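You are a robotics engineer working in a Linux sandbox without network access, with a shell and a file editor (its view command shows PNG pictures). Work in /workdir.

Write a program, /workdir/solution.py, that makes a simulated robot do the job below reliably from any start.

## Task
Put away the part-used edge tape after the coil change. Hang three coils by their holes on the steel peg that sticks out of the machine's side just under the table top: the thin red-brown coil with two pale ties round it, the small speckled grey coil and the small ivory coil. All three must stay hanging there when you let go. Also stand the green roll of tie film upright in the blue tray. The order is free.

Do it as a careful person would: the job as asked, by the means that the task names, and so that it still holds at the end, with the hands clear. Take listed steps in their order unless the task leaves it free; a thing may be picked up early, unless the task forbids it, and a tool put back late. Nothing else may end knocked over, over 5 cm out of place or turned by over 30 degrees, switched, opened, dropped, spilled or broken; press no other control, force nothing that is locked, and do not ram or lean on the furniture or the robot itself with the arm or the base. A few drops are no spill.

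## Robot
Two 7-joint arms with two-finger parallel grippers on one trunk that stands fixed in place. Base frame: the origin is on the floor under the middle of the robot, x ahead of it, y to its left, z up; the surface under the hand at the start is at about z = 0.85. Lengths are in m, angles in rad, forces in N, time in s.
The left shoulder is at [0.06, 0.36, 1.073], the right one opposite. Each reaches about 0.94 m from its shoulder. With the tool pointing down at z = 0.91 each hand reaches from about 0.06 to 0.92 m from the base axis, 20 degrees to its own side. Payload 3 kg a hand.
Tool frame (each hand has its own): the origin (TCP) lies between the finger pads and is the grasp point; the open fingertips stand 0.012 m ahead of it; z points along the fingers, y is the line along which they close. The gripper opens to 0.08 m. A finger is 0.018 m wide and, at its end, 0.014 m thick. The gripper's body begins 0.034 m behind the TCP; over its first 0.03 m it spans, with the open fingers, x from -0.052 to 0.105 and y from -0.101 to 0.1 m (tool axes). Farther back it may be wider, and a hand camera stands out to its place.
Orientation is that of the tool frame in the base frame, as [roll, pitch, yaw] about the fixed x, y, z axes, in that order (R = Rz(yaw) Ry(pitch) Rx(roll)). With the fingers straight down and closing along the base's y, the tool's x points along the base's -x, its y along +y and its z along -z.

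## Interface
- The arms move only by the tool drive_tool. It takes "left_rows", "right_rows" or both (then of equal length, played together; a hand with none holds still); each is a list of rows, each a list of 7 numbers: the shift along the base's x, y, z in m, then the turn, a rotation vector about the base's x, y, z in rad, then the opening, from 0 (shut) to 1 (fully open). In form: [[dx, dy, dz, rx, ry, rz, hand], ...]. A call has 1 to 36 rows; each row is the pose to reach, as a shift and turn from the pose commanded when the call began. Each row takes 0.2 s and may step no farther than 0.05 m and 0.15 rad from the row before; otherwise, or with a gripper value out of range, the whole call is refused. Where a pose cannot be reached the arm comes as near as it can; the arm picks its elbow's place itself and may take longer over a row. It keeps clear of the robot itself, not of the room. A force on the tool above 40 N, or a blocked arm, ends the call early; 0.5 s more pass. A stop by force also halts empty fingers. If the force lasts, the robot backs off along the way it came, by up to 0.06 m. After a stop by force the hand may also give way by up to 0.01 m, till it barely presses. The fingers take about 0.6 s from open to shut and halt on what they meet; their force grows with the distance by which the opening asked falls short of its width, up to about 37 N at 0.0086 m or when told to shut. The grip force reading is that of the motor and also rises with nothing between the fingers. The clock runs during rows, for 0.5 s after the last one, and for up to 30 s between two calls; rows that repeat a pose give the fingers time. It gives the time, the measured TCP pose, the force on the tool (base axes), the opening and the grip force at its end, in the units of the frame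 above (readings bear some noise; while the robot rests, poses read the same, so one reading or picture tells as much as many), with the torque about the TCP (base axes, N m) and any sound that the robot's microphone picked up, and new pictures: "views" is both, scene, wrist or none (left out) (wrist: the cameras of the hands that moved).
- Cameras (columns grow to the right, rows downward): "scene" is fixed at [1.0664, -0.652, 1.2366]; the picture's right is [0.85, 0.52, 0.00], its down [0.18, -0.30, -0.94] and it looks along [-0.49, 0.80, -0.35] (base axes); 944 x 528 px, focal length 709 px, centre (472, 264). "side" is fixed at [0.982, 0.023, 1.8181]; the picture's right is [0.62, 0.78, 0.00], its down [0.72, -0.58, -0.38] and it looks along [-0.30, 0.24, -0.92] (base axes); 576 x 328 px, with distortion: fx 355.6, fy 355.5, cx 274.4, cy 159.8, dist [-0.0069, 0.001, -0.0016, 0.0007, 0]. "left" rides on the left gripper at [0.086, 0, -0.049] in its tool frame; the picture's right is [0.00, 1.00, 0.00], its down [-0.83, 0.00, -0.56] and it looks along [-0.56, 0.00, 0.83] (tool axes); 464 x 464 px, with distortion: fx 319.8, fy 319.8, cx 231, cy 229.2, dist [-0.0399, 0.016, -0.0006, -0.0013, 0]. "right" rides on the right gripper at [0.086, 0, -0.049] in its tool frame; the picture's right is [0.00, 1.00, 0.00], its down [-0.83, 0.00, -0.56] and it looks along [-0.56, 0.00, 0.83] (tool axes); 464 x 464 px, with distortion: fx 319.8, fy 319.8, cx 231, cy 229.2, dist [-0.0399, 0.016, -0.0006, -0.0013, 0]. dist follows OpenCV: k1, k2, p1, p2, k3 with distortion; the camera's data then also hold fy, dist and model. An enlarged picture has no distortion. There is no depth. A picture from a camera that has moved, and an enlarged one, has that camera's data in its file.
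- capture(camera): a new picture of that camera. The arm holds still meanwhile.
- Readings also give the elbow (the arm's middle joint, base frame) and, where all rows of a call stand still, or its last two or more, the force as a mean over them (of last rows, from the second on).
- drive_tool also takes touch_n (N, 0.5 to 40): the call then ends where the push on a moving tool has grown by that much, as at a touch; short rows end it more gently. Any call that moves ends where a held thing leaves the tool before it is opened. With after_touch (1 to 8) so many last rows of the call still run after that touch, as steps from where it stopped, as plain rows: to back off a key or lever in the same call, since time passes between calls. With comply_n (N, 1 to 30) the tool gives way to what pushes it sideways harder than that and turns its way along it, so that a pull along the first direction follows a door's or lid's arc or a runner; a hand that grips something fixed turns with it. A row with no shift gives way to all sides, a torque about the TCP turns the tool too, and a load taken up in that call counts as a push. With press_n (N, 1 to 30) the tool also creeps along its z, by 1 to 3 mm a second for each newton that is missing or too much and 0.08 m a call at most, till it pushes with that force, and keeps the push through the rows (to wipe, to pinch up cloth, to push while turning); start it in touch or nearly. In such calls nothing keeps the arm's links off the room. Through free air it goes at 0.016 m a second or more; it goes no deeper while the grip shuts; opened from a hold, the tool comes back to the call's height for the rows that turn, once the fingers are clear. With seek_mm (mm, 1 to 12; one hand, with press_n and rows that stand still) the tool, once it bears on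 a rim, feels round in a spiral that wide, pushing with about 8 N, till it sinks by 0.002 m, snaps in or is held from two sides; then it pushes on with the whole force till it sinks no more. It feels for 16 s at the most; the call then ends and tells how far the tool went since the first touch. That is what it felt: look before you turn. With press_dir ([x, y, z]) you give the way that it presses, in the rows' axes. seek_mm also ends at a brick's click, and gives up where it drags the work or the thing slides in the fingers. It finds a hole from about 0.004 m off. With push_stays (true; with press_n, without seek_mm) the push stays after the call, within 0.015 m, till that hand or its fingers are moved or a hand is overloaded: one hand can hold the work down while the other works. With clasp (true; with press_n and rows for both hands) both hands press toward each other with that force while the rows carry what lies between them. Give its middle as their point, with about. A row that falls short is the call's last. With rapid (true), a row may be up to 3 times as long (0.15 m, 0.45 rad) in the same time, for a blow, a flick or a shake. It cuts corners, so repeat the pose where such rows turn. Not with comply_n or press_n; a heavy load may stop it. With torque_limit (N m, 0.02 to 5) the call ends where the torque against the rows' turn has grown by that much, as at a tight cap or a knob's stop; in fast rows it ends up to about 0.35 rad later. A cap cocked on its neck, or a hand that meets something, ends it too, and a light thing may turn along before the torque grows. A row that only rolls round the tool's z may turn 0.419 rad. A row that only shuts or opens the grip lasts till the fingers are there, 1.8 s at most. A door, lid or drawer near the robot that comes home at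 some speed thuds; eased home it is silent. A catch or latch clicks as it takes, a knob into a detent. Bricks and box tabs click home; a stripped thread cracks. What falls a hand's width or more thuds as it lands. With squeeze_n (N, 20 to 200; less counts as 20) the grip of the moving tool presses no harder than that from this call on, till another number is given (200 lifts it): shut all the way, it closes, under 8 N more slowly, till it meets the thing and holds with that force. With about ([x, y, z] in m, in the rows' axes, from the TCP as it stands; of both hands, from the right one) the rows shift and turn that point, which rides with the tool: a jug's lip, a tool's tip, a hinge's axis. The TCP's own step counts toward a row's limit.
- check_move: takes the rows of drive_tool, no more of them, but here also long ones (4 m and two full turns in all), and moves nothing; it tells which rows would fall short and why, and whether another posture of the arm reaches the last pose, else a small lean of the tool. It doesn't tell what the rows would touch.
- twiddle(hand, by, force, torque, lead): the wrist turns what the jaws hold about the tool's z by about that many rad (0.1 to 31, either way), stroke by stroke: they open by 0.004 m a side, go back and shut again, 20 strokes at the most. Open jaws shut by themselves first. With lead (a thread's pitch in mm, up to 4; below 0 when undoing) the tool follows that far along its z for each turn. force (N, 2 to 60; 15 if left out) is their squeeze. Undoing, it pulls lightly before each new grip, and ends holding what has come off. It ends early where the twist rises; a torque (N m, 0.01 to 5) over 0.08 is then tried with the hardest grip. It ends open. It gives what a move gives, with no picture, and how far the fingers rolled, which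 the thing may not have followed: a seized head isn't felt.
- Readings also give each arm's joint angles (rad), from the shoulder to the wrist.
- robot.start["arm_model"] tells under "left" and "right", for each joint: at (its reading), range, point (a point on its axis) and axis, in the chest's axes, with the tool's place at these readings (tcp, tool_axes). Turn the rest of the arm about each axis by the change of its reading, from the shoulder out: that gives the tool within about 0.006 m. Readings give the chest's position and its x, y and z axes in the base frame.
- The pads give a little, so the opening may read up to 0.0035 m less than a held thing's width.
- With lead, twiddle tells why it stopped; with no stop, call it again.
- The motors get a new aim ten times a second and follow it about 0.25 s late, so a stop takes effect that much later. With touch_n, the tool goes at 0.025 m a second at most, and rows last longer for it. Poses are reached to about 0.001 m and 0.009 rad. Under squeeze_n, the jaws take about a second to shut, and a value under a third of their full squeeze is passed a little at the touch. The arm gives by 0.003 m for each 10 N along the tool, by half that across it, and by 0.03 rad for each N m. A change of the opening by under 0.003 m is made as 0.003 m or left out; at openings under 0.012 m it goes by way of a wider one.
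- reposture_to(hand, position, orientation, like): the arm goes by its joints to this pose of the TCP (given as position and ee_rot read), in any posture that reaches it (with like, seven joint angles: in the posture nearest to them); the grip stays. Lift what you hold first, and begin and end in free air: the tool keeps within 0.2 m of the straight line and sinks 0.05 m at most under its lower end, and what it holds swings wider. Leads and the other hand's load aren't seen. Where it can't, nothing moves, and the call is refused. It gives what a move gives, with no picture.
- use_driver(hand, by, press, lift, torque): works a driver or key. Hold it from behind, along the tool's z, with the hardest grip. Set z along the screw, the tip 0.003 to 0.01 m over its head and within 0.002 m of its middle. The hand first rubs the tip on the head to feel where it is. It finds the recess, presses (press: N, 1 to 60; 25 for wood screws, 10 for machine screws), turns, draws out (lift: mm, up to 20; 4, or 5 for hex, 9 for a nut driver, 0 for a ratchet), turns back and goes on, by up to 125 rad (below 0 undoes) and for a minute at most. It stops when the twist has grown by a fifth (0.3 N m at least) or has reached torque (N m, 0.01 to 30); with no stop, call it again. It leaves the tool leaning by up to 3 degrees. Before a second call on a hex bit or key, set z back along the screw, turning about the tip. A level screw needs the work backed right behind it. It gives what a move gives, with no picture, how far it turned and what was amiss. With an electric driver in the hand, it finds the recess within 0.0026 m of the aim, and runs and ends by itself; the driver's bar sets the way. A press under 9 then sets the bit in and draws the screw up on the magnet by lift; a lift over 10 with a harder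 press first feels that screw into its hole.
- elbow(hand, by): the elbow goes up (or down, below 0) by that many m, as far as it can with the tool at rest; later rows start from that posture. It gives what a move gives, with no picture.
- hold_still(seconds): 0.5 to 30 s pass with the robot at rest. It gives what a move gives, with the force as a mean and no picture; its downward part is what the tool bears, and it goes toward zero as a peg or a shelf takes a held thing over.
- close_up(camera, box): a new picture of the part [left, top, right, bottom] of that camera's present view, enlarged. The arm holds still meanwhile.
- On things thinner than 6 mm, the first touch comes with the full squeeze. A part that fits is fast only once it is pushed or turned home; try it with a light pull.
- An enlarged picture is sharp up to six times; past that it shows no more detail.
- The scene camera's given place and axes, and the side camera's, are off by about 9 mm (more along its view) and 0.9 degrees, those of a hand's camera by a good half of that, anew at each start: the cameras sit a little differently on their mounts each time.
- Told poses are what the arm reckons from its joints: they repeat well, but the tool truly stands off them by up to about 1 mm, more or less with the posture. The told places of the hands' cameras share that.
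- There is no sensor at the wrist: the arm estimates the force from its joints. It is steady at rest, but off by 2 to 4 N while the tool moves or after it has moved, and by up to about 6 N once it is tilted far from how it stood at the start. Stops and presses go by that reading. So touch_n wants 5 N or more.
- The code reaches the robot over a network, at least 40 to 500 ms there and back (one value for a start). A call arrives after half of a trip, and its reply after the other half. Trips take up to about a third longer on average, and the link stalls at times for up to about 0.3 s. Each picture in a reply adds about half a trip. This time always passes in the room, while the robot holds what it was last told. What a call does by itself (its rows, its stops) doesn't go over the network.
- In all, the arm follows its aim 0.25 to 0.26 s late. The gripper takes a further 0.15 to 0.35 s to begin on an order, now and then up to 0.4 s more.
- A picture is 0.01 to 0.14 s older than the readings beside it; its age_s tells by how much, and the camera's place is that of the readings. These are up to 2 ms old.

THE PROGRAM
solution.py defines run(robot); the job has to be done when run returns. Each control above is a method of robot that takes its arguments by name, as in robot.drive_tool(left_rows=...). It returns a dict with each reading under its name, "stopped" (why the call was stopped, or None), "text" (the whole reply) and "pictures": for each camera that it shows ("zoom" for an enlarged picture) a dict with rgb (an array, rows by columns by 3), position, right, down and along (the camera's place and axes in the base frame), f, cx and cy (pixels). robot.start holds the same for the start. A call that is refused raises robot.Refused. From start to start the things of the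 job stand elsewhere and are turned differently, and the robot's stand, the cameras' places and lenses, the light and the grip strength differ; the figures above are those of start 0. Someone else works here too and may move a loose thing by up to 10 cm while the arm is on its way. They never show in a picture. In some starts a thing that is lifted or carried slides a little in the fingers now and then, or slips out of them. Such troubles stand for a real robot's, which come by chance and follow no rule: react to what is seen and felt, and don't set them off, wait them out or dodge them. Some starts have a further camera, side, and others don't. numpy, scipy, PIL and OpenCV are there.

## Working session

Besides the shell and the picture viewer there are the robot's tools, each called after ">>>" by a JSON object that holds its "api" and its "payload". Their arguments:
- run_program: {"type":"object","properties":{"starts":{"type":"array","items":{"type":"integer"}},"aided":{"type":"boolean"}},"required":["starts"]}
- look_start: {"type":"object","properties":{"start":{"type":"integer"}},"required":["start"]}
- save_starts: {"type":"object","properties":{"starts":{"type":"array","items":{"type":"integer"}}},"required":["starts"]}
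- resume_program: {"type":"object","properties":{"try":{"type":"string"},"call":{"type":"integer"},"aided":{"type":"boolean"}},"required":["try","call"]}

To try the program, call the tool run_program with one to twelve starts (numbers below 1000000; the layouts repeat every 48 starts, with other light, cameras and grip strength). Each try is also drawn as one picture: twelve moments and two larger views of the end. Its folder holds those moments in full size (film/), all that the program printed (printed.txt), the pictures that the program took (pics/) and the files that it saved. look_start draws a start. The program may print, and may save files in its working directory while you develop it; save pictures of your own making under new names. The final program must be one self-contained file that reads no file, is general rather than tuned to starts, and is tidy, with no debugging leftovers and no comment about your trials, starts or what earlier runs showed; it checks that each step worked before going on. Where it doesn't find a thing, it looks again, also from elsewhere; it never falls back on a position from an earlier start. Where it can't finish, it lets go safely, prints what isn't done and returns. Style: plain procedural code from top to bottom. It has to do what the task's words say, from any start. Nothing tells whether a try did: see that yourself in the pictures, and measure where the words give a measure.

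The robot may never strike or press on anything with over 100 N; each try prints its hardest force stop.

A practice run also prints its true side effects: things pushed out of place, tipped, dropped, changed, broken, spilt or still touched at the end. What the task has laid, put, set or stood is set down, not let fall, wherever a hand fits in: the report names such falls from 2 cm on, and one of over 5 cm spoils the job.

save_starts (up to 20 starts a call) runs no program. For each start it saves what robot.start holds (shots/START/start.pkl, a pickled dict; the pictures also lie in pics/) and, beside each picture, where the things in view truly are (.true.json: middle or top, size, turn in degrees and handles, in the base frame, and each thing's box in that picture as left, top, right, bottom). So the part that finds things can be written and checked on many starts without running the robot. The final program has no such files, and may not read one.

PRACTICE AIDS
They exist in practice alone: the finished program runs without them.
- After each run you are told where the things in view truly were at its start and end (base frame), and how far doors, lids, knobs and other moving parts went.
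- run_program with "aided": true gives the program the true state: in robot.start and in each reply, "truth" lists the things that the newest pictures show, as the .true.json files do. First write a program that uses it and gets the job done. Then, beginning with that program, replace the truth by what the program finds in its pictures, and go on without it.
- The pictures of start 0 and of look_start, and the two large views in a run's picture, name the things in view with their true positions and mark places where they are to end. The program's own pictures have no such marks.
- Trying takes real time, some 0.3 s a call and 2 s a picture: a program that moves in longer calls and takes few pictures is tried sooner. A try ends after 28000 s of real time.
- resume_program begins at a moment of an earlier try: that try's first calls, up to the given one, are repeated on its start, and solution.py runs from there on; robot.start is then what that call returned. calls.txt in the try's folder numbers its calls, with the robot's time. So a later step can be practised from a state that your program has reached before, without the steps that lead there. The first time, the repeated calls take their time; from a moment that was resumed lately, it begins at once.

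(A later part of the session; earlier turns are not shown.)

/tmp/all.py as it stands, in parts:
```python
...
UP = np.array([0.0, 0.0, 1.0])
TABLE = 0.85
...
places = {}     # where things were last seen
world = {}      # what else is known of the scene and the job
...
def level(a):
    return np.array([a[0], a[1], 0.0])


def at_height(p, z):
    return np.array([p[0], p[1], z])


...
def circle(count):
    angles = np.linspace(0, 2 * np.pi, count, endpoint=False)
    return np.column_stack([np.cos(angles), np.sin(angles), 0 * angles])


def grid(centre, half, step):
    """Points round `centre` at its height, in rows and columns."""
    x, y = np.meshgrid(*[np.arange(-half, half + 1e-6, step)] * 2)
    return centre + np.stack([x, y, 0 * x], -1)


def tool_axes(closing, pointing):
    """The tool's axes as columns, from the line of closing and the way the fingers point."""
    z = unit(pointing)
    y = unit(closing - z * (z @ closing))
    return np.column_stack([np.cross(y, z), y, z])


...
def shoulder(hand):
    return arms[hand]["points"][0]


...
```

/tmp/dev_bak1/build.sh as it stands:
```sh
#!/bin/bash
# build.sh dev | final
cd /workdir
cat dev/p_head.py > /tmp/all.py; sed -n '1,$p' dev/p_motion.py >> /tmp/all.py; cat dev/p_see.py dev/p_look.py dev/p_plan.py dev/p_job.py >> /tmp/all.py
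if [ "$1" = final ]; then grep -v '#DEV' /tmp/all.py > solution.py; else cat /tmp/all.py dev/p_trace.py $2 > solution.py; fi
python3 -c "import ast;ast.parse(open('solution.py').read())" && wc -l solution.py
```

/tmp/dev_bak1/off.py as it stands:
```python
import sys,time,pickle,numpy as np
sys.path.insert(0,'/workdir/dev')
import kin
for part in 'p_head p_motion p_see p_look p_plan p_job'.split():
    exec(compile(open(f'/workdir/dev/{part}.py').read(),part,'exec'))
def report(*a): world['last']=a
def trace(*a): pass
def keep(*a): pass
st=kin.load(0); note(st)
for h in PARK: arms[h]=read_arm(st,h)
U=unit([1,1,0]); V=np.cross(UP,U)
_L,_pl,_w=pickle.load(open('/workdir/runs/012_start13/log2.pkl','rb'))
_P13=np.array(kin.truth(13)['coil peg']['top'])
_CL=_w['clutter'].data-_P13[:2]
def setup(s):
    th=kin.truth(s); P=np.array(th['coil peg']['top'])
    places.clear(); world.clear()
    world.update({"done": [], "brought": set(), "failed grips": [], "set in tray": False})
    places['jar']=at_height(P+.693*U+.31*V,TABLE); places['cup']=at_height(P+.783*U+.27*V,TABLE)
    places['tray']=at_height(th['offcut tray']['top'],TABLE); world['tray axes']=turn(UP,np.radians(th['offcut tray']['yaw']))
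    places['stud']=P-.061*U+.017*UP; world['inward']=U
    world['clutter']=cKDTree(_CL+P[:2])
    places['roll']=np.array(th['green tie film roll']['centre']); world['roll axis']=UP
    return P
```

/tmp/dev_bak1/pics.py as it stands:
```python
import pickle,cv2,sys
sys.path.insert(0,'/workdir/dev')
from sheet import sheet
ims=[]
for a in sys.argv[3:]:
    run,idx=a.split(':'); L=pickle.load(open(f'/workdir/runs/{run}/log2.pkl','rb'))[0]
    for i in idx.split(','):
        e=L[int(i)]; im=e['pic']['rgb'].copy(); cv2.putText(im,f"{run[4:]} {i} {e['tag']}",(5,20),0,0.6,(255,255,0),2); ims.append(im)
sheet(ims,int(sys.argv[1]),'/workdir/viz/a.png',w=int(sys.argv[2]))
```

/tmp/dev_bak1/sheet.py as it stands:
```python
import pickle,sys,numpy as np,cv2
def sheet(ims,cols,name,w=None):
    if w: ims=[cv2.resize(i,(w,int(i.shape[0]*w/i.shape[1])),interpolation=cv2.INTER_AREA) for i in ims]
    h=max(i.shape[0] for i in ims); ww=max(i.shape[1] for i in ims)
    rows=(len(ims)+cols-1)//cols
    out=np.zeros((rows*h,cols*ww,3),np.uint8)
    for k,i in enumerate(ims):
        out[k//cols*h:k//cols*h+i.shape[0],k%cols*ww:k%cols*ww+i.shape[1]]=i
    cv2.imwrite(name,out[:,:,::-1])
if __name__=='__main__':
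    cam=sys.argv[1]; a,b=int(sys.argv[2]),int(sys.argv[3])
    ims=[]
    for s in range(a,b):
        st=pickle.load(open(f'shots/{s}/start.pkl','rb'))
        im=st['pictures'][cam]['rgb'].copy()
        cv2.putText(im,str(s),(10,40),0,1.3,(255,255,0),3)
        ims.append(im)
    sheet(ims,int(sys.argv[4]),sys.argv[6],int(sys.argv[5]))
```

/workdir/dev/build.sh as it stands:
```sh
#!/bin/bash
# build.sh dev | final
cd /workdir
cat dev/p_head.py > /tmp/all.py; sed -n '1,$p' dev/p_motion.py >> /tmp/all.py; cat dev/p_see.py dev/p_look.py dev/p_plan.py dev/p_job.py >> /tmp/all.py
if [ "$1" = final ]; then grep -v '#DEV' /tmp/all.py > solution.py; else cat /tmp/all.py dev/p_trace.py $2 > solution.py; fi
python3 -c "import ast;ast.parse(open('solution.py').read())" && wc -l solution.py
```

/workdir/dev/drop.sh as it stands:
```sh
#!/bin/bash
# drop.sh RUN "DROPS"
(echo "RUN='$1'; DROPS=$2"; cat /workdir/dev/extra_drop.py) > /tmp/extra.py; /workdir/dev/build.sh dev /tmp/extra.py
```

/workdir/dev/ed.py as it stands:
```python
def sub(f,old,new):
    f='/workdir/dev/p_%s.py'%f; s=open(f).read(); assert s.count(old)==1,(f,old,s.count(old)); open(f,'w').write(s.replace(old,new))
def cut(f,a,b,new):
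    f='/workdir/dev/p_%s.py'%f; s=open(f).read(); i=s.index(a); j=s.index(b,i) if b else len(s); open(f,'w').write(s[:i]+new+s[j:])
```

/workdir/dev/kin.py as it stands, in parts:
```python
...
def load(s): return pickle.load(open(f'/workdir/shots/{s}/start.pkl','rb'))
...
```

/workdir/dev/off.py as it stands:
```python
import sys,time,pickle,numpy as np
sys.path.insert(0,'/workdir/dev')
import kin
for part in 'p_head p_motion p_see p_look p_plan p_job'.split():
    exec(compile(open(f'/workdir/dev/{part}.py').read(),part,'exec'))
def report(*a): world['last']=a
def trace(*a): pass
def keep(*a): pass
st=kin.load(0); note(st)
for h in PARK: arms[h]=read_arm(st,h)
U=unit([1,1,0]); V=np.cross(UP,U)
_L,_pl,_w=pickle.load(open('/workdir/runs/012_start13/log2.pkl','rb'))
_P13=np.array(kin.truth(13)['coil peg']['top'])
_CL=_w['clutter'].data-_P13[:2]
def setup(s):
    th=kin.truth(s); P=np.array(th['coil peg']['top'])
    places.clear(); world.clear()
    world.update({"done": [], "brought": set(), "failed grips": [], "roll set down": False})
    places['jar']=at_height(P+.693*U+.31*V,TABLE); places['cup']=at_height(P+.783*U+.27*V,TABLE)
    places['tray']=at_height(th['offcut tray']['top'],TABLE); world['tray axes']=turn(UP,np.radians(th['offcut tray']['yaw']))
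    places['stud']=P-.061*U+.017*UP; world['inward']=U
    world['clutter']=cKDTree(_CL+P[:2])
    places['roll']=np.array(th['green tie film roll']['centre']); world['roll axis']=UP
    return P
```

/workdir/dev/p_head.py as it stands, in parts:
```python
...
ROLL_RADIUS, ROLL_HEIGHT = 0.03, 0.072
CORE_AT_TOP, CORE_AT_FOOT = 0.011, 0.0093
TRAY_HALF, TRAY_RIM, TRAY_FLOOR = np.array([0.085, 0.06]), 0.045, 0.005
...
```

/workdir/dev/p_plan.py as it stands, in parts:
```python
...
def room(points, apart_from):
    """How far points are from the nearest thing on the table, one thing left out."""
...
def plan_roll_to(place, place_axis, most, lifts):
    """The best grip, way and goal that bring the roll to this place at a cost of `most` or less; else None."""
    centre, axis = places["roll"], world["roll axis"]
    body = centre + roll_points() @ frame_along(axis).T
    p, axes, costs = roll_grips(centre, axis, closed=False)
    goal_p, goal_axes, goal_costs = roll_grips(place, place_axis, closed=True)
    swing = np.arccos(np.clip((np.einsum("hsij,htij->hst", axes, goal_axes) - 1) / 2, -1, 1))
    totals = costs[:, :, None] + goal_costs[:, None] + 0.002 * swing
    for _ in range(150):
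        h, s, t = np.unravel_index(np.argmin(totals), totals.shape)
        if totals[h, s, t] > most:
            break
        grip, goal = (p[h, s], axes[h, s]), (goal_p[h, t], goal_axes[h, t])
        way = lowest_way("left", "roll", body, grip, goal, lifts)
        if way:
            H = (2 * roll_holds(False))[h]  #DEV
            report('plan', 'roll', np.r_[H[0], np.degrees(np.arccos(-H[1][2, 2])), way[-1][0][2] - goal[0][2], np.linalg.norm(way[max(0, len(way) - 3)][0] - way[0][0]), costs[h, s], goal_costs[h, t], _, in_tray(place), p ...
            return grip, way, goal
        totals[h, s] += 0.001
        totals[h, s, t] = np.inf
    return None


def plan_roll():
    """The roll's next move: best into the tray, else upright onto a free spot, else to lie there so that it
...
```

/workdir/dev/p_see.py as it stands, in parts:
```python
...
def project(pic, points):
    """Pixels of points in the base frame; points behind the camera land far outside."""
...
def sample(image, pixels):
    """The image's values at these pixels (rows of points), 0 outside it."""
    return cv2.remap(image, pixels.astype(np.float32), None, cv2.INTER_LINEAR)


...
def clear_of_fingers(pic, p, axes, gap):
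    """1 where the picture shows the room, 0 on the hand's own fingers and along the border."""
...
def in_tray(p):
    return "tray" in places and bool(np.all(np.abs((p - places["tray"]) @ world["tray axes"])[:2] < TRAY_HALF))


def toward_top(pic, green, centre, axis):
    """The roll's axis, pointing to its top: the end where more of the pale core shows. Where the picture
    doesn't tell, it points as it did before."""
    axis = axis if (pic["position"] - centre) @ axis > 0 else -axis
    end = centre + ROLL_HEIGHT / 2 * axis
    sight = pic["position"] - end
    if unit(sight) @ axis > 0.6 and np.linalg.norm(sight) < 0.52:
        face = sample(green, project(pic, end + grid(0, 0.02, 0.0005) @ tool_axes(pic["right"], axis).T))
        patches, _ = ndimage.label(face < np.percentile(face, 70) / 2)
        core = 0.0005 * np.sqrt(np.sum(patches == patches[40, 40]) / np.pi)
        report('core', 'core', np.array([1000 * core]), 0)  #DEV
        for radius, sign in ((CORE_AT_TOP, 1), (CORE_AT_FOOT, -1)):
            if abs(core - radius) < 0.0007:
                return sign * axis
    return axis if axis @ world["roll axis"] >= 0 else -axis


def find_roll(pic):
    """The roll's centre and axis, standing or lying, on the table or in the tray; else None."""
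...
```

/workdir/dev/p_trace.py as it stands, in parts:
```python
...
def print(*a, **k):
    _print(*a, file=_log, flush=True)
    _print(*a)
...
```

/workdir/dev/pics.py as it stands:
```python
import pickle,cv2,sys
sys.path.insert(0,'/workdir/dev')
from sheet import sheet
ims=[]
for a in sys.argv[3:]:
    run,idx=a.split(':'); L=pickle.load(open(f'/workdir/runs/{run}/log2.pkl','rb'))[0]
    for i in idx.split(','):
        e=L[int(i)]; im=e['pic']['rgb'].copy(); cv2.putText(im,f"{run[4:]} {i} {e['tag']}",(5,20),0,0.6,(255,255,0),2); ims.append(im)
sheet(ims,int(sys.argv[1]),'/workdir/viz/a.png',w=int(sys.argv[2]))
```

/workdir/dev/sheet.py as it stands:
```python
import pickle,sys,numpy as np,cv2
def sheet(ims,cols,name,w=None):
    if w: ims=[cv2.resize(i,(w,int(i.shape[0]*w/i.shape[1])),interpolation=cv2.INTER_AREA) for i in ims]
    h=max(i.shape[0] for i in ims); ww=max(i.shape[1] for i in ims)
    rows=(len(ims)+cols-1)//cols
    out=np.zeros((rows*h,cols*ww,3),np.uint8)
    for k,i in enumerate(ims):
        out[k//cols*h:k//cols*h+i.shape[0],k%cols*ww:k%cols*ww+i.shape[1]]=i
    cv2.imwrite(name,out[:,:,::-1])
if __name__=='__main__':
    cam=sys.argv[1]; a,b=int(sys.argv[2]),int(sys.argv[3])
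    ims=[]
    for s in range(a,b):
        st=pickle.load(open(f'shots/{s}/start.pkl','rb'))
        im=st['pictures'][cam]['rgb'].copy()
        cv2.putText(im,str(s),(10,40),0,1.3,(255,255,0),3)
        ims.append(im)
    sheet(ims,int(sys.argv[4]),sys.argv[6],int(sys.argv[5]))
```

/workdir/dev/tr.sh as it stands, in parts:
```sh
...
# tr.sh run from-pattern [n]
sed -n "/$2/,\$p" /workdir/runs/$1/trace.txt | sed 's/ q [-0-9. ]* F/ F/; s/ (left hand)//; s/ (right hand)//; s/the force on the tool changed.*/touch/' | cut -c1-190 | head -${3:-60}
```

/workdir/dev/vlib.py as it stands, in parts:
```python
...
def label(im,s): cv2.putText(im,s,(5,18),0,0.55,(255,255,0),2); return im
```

```bash
cd /workdir; grep -E "SEE (plan|roll|lying|core)|PIC|setback|take>|set_down>carry" runs/014_start14/trace.txt | sed 's/ q [-0-9. ]* F/ F/' | cut -c1-130; python3 dev/pics.py 5 280 014_start14:2,3,4,5,6,7,8,9,10,12
```

```text
PIC 0 survey right
PIC 1 survey left
SEE roll roll 0.970 0.229 0.886 0.34 err 4 -10 0
PIC 2 locate_roll left
SEE roll roll 0.967 0.239 0.886 0.10 err 1 -0 0
SEE core core 11.085 0.00 
SEE plan roll -0.010 0.000 0.027 35.000 0.060 0.084 0.005 0.006 0.000 1.000 1.000 0.01 
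PIC 3 approach left
SEE roll roll 0.965 0.236 0.886 0.08 err -1 -3 0
SEE core core 13.837 0.00 
  l t323 take>feel p 0.956 0.238 0.912 e 0.8/0.001 F -1 4 0 w 0.0799 g0  
  l t325 take>set_fingers p 0.956 0.239 0.913 e 0.4/0.002 F -2 4 -0 w 0.0576 g23  
setback in stand_roll roll: dropped on purpose 0
PIC 4 locate_roll left
SEE lying roll 0.788 0.315 0.885 0.21 err -2 2 1
SEE plan roll 0.000 0.000 0.000 90.000 0.060 0.000 0.015 0.006 0.000 0.000 0.000 0.03 
PIC 5 approach left
SEE lying roll 0.791 0.309 0.885 0.05 err 1 -4 1
  l t363 take>feel p 0.791 0.309 0.885 e 0.5/0.003 F -0 2 0 w 0.0794 g0  
  l t365 take>set_fingers p 0.791 0.309 0.885 e 0.5/0.002 F -0 2 1 w 0.0607 g23  
  l t379 set_down>carry_by_feel p 0.635 0.112 0.881 e 6.6/0.003 F 1 3 -4 w 0.0607 g23 stopped in row 14 (left hand): the force on 
PIC 6 locate_roll left
SEE lying roll 0.636 0.114 0.880 0.06 err -1 2 1
SEE plan roll 0.000 0.000 0.027 65.000 0.060 0.006 0.003 0.005 22.000 0.000 1.000 0.01 
PIC 7 approach left
SEE lying roll 0.635 0.115 0.880 0.02 err -2 3 1
SEE core core 9.071 0.00 
setback in stand_roll roll: it isn't where and as it was thought to be
PIC 8 locate_roll left
SEE lying roll 0.636 0.114 0.880 0.06 err -1 2 1
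SEE plan roll 0.000 0.000 0.027 65.000 0.060 0.005 0.004 0.004 83.000 0.000 1.000 0.01 
PIC 9 approach left
SEE lying roll 0.639 0.108 0.880 0.04 err 2 -4 1
SEE core core 10.816 0.00 
  l t421 take>feel p 0.665 0.098 0.880 e 0.5/0.006 F -0 4 -1 w 0.0797 g0  
  l t423 take>set_fingers p 0.665 0.098 0.880 e 0.5/0.007 F -1 4 -1 w 0.0583 g23  
  l t435 set_down>carry_by_feel p 0.636 0.112 0.917 e 10.0/0.004 F 0 4 -1 w 0.0581 g23 stopped in row 13 (left hand): the force on
  l t436 set_down>carry_by_feel p 0.635 0.112 0.916 e 9.4/0.002 F 1 3 -3 w 0.0578 g23 stopped in row 3 (left hand): the force on t
PIC 10 locate_roll left
SEE roll roll 0.635 0.114 0.886 0.11 err -2 1 0
SEE core core 11.142 0.00 
SEE plan roll 0.000 0.000 0.021 0.000 0.060 0.113 0.000 0.001 0.000 1.000 1.000 0.00 
PIC 11 approach left
SEE roll roll 0.637 0.116 0.886 0.05 err -0 3 0
SEE core core 11.192 0.00 
  l t459 take>feel p 0.637 0.115 0.907 e 0.5/0.004 F 2 3 -3 w 0.0797 g0  
  l t461 take>set_fingers p 0.637 0.115 0.907 e 0.8/0.003 F 1 3 -3 w 0.0605 g23  
  l t472 set_down>carry_by_feel p 0.791 0.316 0.912 e 6.5/0.003 F 0 4 -1 w 0.0605 g23 stopped in row 15 (left hand): the force on 
PIC 12 locate_roll left
SEE roll roll 0.794 0.317 0.891 0.21 err 2 0 0
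SEE core core 11.052 0.00 
```

View /workdir/viz/a.png

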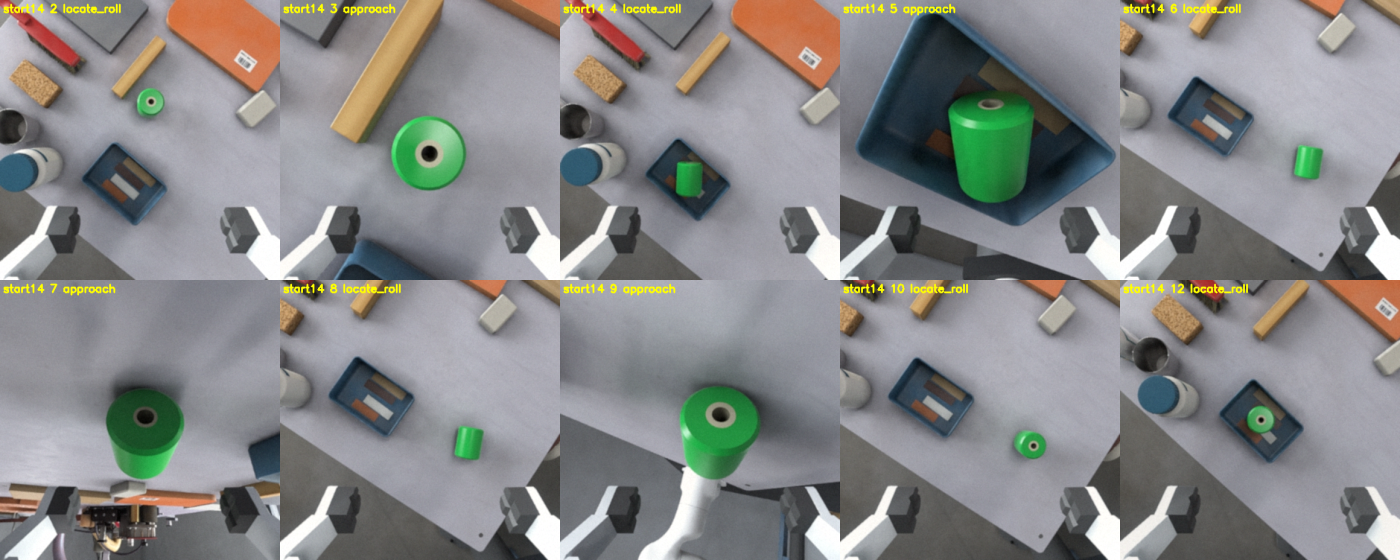

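```bash
cd /workdir; python3 - <<'E'
exec(open('/workdir/dev/ed.py').read())
sub('see','''        face = sample(green, project(pic, end + grid(0, 0.02, 0.0005) @ tool_axes(pic["right"], axis).T))
        patches, _ = ndimage.label(face < np.percentile(face, 70) / 2)
        core = 0.0005 * np.sqrt(np.sum(patches == patches[40, 40]) / np.pi)
''','''        face = sample(green, project(pic, end + grid(0, 0.02, 0.0002) @ tool_axes(pic["right"], axis).T))
        core = 0.0002 * ndimage.distance_transform_edt(face < np.percentile(face, 70) / 2).max()
''')
sub('plan','for _ in range(150):','for _ in range(400):')
E
cat > /tmp/t3.py <<'E'
exec(open('/workdir/dev/off.py').read())
import glob
world['roll axis']=UP
for d in sorted(glob.glob('/workdir/runs/01[1-9]*')):
    L,pl,w=pickle.load(open(d+'/log2.pkl','rb')); places.clear(); places['tray']=pl['tray']; world['tray axes']=w['tray axes']
    out=[]
    for i,e in enumerate(L):
        if e['hand']=='left' and e['tag'] in('approach','locate_roll') and i<32:
            pic=e['pic']; pic['clear']=clear_of_fingers(pic,*e['pose'],e['width']); world['last']=[0]
            r=find_roll(pic)
            if world['last'][0]=='core': out.append('%s%.1f'%(e['tag'][0],world['last'][2][0]))
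    print(d[-11:],' '.join(out))
E
python3 /tmp/t3.py
```

```text
/011_start0 l10.6 a11.0 l10.8
/012_start1 l10.6 a10.8 l10.6 a11.0 l10.6 a10.9 l10.8
012_start11 l10.8 a10.9 l10.7
012_start13 l10.8 a10.8 l10.9 l10.9 l10.9 l10.9 l10.9
012_start19 l10.8 a11.1 a9.0 l9.1 a9.2 l9.2
012_start21 l10.8 a10.9 l10.8
012_start26 l10.9 l10.8
/012_start3 l10.9 a10.9 l10.8 a11.1 l10.8
012_start32 l10.9 a11.0 l10.9
012_start35 l11.0 a11.1 l11.0
/012_start5 l10.7 a10.8 l10.7
/013_start1 l10.6 a10.9 l10.6 a10.9 l10.8
013_start13 l11.0 a11.0 l10.9 a11.1 l10.9
013_start14 l10.8 a11.2 l11.0
013_start19 l10.8 a11.0
014_start14 l10.9 a11.2 a9.0 a10.7 l11.0 a11.1 l10.9
```

```bash
cd /workdir; sed -i 's/CORE_AT_TOP, CORE_AT_FOOT = 0.011, 0.0093/CORE_AT_TOP, CORE_AT_FOOT = 0.0109, 0.0091/' dev/p_head.py; dev/drop.sh 013_start14 "[(0,0),(0.3,0),(0.6,0),(0.8,0.3)]"
```

```text
1376 solution.py
```

>>> {"api": "resume_program", "payload": {"try": "013_start14", "call": 115, "aided": true}}

```text
start 14: the program ran to its end; ended at 581 s after 120 calls; force stops 0; side effects: tie film was dropped, not set down; green tie film roll was let fall 5 cm into its place; picture: runs/015_start14/film.png
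truly, at the start (base frame, m): red-brown tape coil middle [0.536, 0.122, 0.861], turned -45.0 degrees; coil peg top [0.578, -0.2, 0.757], turned -45.0 degrees; small grey tape coil middle [0.762, -0.124, 0.859], turned 139.0 degrees; small ivory tape coil middle [0.856, 0.149, 0.866], turned -135.0 degrees; green tie film roll middle [0.966, 0.239, 0.886], turned 127.0 degrees; offcut tray top [0.788, 0.316, 0.854], turned -137.0 degrees; tape offcut middle [0.773, 0.319, 0.854], turned -137.0 degrees; tape offcut middle [0.764, 0.346, 0.854], turned -137.0 degrees; blue offcut tray middle [0.788, 0.316, 0.872], turned -137.0 degrees; tape offcut middle [0.797, 0.305, 0.854], turned -137.0 degrees; tape offcut middle [0.806, 0.279, 0.854], turned -137.0 degrees
truly, at the end (base frame, m): red-brown tape coil middle [0.583, -0.195, 0.658], turned 111.0 degrees; coil peg top [0.578, -0.2, 0.757], turned -45.0 degrees; small grey tape coil middle [0.603, -0.175, 0.679], turned -52.0 degrees; small ivory tape coil middle [0.56, -0.219, 0.692], turned -55.0 degrees; green tie film roll middle [0.783, 0.318, 0.891], turned -19.0 degrees; offcut tray top [0.785, 0.316, 0.854], turned -137.0 degrees; lid middle [0.848, 0.509, 0.974], turned 135.0 degrees; blue offcut tray middle [0.785, 0.316, 0.872], turned -137.0 degrees; tape offcut middle [0.772, 0.323, 0.854], turned -140.0 degrees; tape offcut middle [0.764, 0.35, 0.854], turned -142.0 degrees; tape offcut middle [0.797, 0.308, 0.854], turned -137.0 degrees; tape offcut middle [0.809, 0.283, 0.854], turned -137.0 degrees; glue pellet jar middle [0.848, 0.509, 0.914], turned 135.0 degrees
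truly, parts that move: edge cleaner spray bottle trigger turns from 0 (shut) to 20 (open) degrees: -0 at the start, -0 to -0 on the way, -0 at the end
DROP 0 0
setback in stand_roll roll: dropped on purpose 3
DROP 0.3 0
setback in stand_roll roll: dropped on purpose 2
setback in stand_roll roll: it isn't where and as it was thought to be
setback in stand_roll roll: it slipped out of the fingers
DROP 0.6 0
setback in stand_roll roll: dropped on purpose 1
DROP 0.8 0.3
setback in stand_roll roll: dropped on purpose 0
done ['red', 'grey', 'ivory', 'roll']
t 580, 21 pictures
```

```bash
cd /workdir; grep -E "SEE (plan|roll|lying|core)|PIC|setback|DROP|take>set|set_down>carry|left the" runs/015_start14/trace.txt | sed 's/ q [-0-9. ]* F/ F/' | cut -c1-120 | tail -n +8; python3 dev/pics.py 6 232 015_start14:4,5,6,7,8,9,10,11,12,13,14,15,16,17,18,19,20
```

```text
PIC 3 approach left
SEE roll roll 0.965 0.236 0.886 0.08 err -1 -3 0
SEE core core 11.207 0.00 
  l t324 take>set_fingers p 0.956 0.239 0.913 e 0.2/0.003 F -1 3 -1 w 0.0576 g23  
DROP 0 0
setback in stand_roll roll: dropped on purpose 3
PIC 4 locate_roll left
SEE roll roll 0.891 0.275 0.886 0.14 err -0 1 0
SEE core core 10.918 0.00 
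SEE plan roll 0.000 0.000 0.021 25.000 0.060 0.000 0.003 0.002 6.000 1.000 1.000 0.00 
PIC 5 approach left
SEE roll roll 0.889 0.270 0.886 0.08 err -2 -4 0
SEE core core 11.109 0.00 
  l t347 take>set_fingers p 0.889 0.270 0.907 e 0.5/0.001 F 0 2 -1 w 0.0598 g23  
DROP 0.3 0
setback in stand_roll roll: dropped on purpose 2
PIC 6 locate_roll left
SEE lying roll 0.957 0.253 0.880 0.06 err 1 -0 1
SEE plan roll -0.015 0.000 0.021 65.000 0.060 0.000 0.020 0.009 9.000 0.000 1.000 0.03 
PIC 7 approach left
SEE lying roll 0.954 0.255 0.880 0.03 err -2 2 1
SEE core core 8.929 0.00 
setback in stand_roll roll: it isn't where and as it was thought to be
PIC 8 locate_roll left
SEE lying roll 0.957 0.254 0.880 0.07 err 1 1 1
SEE plan roll -0.015 0.000 0.021 65.000 0.060 0.000 0.020 0.009 3.000 0.000 0.000 0.03 
PIC 9 approach left
SEE lying roll 0.954 0.255 0.880 0.03 err -2 2 1
SEE core core 8.857 0.00 
  l t402 take>set_fingers p 0.934 0.260 0.896 e 0.7/0.004 F 0 3 -0 w 0.0583 g23  
  l t404 carry_across>carry_to p 0.936 0.259 0.922 e 12.5/0.014 F -2 4 4 w 0.0000 g16 stopped in row 2 (left hand): the 
setback in stand_roll roll: it slipped out of the fingers
PIC 10 locate_roll left
SEE lying roll 0.962 0.256 0.880 0.08 err 2 -0 1
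SEE plan roll -0.015 0.000 0.021 65.000 0.060 0.000 0.019 0.009 0.000 0.000 0.000 0.03 
PIC 11 approach left
SEE lying roll 0.959 0.257 0.880 0.05 err -1 1 1
SEE core core 8.984 0.00 
  l t436 take>set_fingers p 0.937 0.256 0.894 e 0.4/0.003 F -0 3 -2 w 0.0576 g23  
  l t448 set_down>carry_by_feel p 0.645 0.131 0.896 e 7.5/0.007 F -2 4 -2 w 0.0576 g23 stopped in row 14 (left hand): th
PIC 12 locate_roll left
SEE lying roll 0.636 0.109 0.880 0.07 err -2 1 1
SEE plan roll 0.000 0.000 0.021 40.000 0.060 0.007 0.003 0.001 0.000 0.000 1.000 0.01 
PIC 13 approach left
SEE lying roll 0.640 0.106 0.880 0.03 err 2 -2 1
  l t470 take>set_fingers p 0.630 0.087 0.880 e 0.2/0.004 F -0 4 -1 w 0.0605 g23  
  l t484 set_down>carry_by_feel p 0.635 0.113 0.907 e 6.3/0.006 F -0 3 2 w 0.0605 g23 stopped in row 14 (left hand): the
PIC 14 locate_roll left
SEE roll roll 0.634 0.114 0.886 0.11 err -2 1 0
SEE core core 10.984 0.00 
SEE plan roll 0.000 0.000 0.021 0.000 0.060 0.128 0.000 0.001 0.000 1.000 1.000 0.00 
PIC 15 approach left
SEE roll roll 0.636 0.116 0.886 0.04 err 0 3 0
SEE core core 11.065 0.00 
  l t509 take>set_fingers p 0.636 0.115 0.907 e 0.4/0.003 F -0 4 0 w 0.0605 g23  
DROP 0.6 0
setback in stand_roll roll: dropped on purpose 1
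PIC 16 locate_roll left
SEE roll roll 0.772 0.292 0.891 0.11 err 4 2 0
SEE core core 11.094 0.00 
SEE plan roll 0.000 0.000 0.027 0.000 0.015 0.000 0.010 0.001 0.000 1.000 1.000 0.01 
PIC 17 approach left
SEE roll roll 0.772 0.292 0.891 0.14 err 4 2 0
SEE core core 11.045 0.00 
  l t539 take>set_fingers p 0.772 0.292 0.918 e 0.3/0.004 F 0 2 -3 w 0.0595 g22  
DROP 0.8 0.3
setback in stand_roll roll: dropped on purpose 0
PIC 18 locate_roll left
SEE roll roll 0.748 0.319 0.891 0.22 err -3 0 0
SEE core core 11.031 0.00 
SEE plan roll 0.000 0.000 0.027 0.000 0.015 0.000 0.011 0.002 0.000 1.000 1.000 0.01 
PIC 19 approach left
SEE roll roll 0.755 0.321 0.891 0.23 err 4 2 0
SEE core core 11.072 0.00 
  l t567 take>set_fingers p 0.754 0.321 0.918 e 0.3/0.003 F -1 5 -1 w 0.0583 g22  
  l t571 set_down>carry_by_feel p 0.785 0.316 0.918 e 6.0/0.003 F -0 3 -2 w 0.0583 g23 stopped in row 5 (left hand): the
PIC 20 locate_roll left
SEE roll roll 0.785 0.318 0.891 0.22 err 2 0 0
SEE core core 10.841 0.00 
```

View /workdir/viz/a.png

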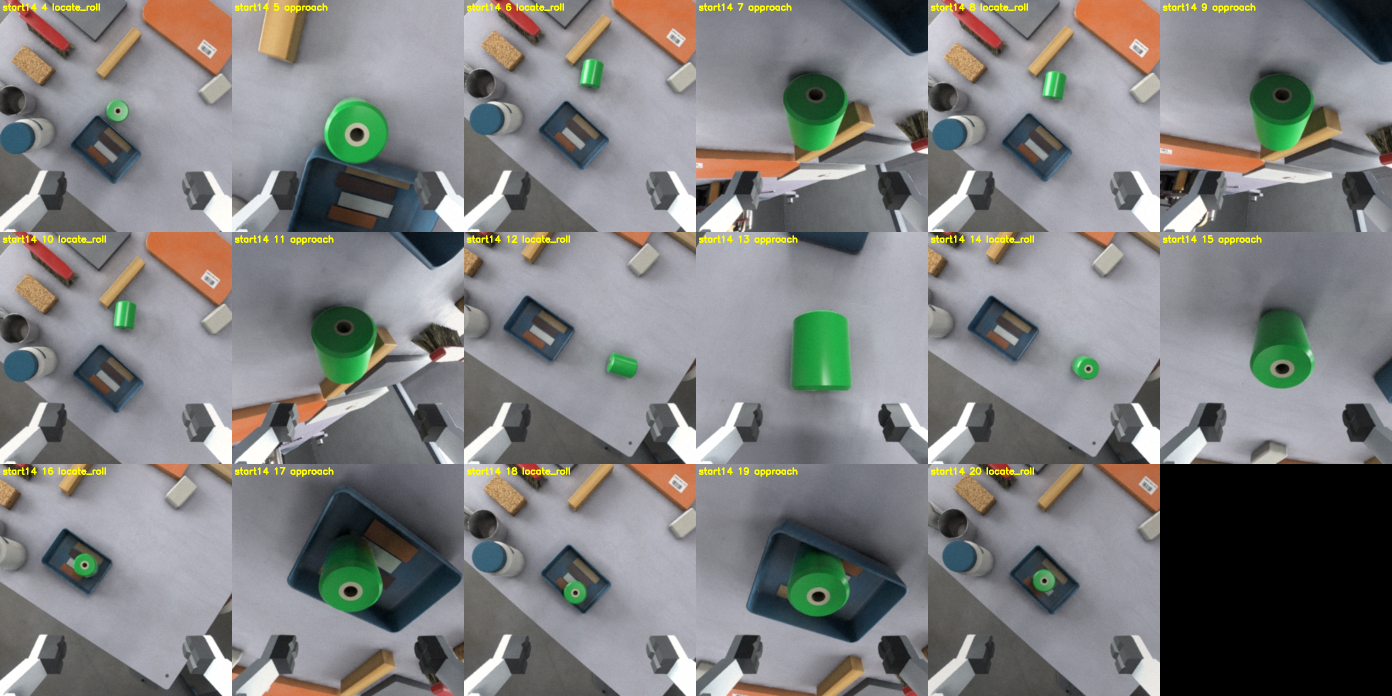

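```bash
cd /workdir; cat > /tmp/t6.py <<'E'
exec(open('/workdir/dev/off.py').read())
rng=np.random.default_rng(int(sys.argv[1])); res=[]
for k in range(70):
    s=rng.integers(36); P=setup(s); c0=places['roll'].copy()
    for _ in range(100):
        a=rng.uniform(0,6.28); c=c0+rng.uniform(.05,.1)*np.array([np.cos(a),np.sin(a),0])
        pts=at_height(c,TABLE+.01)+.03*circle(12)
        if room(pts,'roll').min()>.01 and not in_tray(c) and (c-P)@V<.38 and (c-P)@U<.76: break
    places['roll']=c; pl=plan_roll()
    r=np.linalg.norm(level(c-shoulder('left')))
    if pl is None or world['last'][3]>.035: print(s,'r %.3f u %.3f v %.3f'%(r,(c-P)@U,(c-P)@V),'NONE' if pl is None else 'cost %.3f'%world['last'][3],flush=True)
    res.append((r,pl is not None))
res=np.array(res); print('ok',res[:,1].mean(),'max r ok',res[res[:,1]>0,0].max())
E
python3 /tmp/t6.py 1 > /tmp/a.txt & python3 /tmp/t6.py 2 > /tmp/b.txt; wait; sort -k3,3 /tmp/a.txt /tmp/b.txt; grep -h -B4 "no longer" runs/01*/trace.txt | grep -E "SEE coil|no longer" | cut -c1-100
```

```text
18 r 0.854 u 0.694 v 0.219 cost 0.040
10 r 0.883 u 0.720 v 0.217 cost 0.038
9 r 0.895 u 0.686 v 0.223 cost 0.037
33 r 0.902 u 0.704 v 0.199 cost 0.062
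24 r 0.905 u 0.694 v 0.218 cost 0.039
1 r 0.944 u 0.699 v 0.099 NONE
13 r 0.947 u 0.733 v 0.128 NONE
34 r 0.949 u 0.613 v 0.077 NONE
1 r 0.953 u 0.724 v 0.110 NONE
1 r 0.961 u 0.747 v 0.120 NONE
17 r 0.982 u 0.601 v -0.054 NONE
14 r 0.984 u 0.593 v -0.044 NONE
ok 0.9428571428571428 max r ok 0.9416500053426252
ok 0.9571428571428572 max r ok 0.9286073499041213
SEE coil ivory 0.856 0.285 0.850 0.24 err -6 -1 -16
setback (hang_coil ivory): it is no longer where it was
SEE coil grey 0.744 -0.107 0.850 0.44 err -1 -0 -9
setback (hang_coil grey): it is no longer where it was
SEE coil grey 0.739 -0.021 0.850 0.48 err -8 -4 -9
setback (hang_coil grey): it is no longer where it was
setback (hang_coil ivory): it is no longer where it was
SEE coil grey 0.727 -0.171 0.850 0.17 err -19 -25 -9
setback in hang_coil grey: it is no longer where it was
setback in hang_coil red: it is no longer where it was
SEE coil red 0.448 0.046 0.850 0.28 err -21 -16 -11
setback in hang_coil red: it is no longer where it was
```

```bash
cd /workdir; dev/build.sh final; awk 'length>120{print FILENAME":"FNR": "length}' solution.py; python3 -m pyflakes solution.py 2>&1 | head; python3 -m pycodestyle --max-line-length=120 solution.py 2>&1 | head; dev/build.sh dev
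```

```text
1278 solution.py
python3.13: No module named pyflakes
python3.13: No module named pycodestyle
1337 solution.py
```

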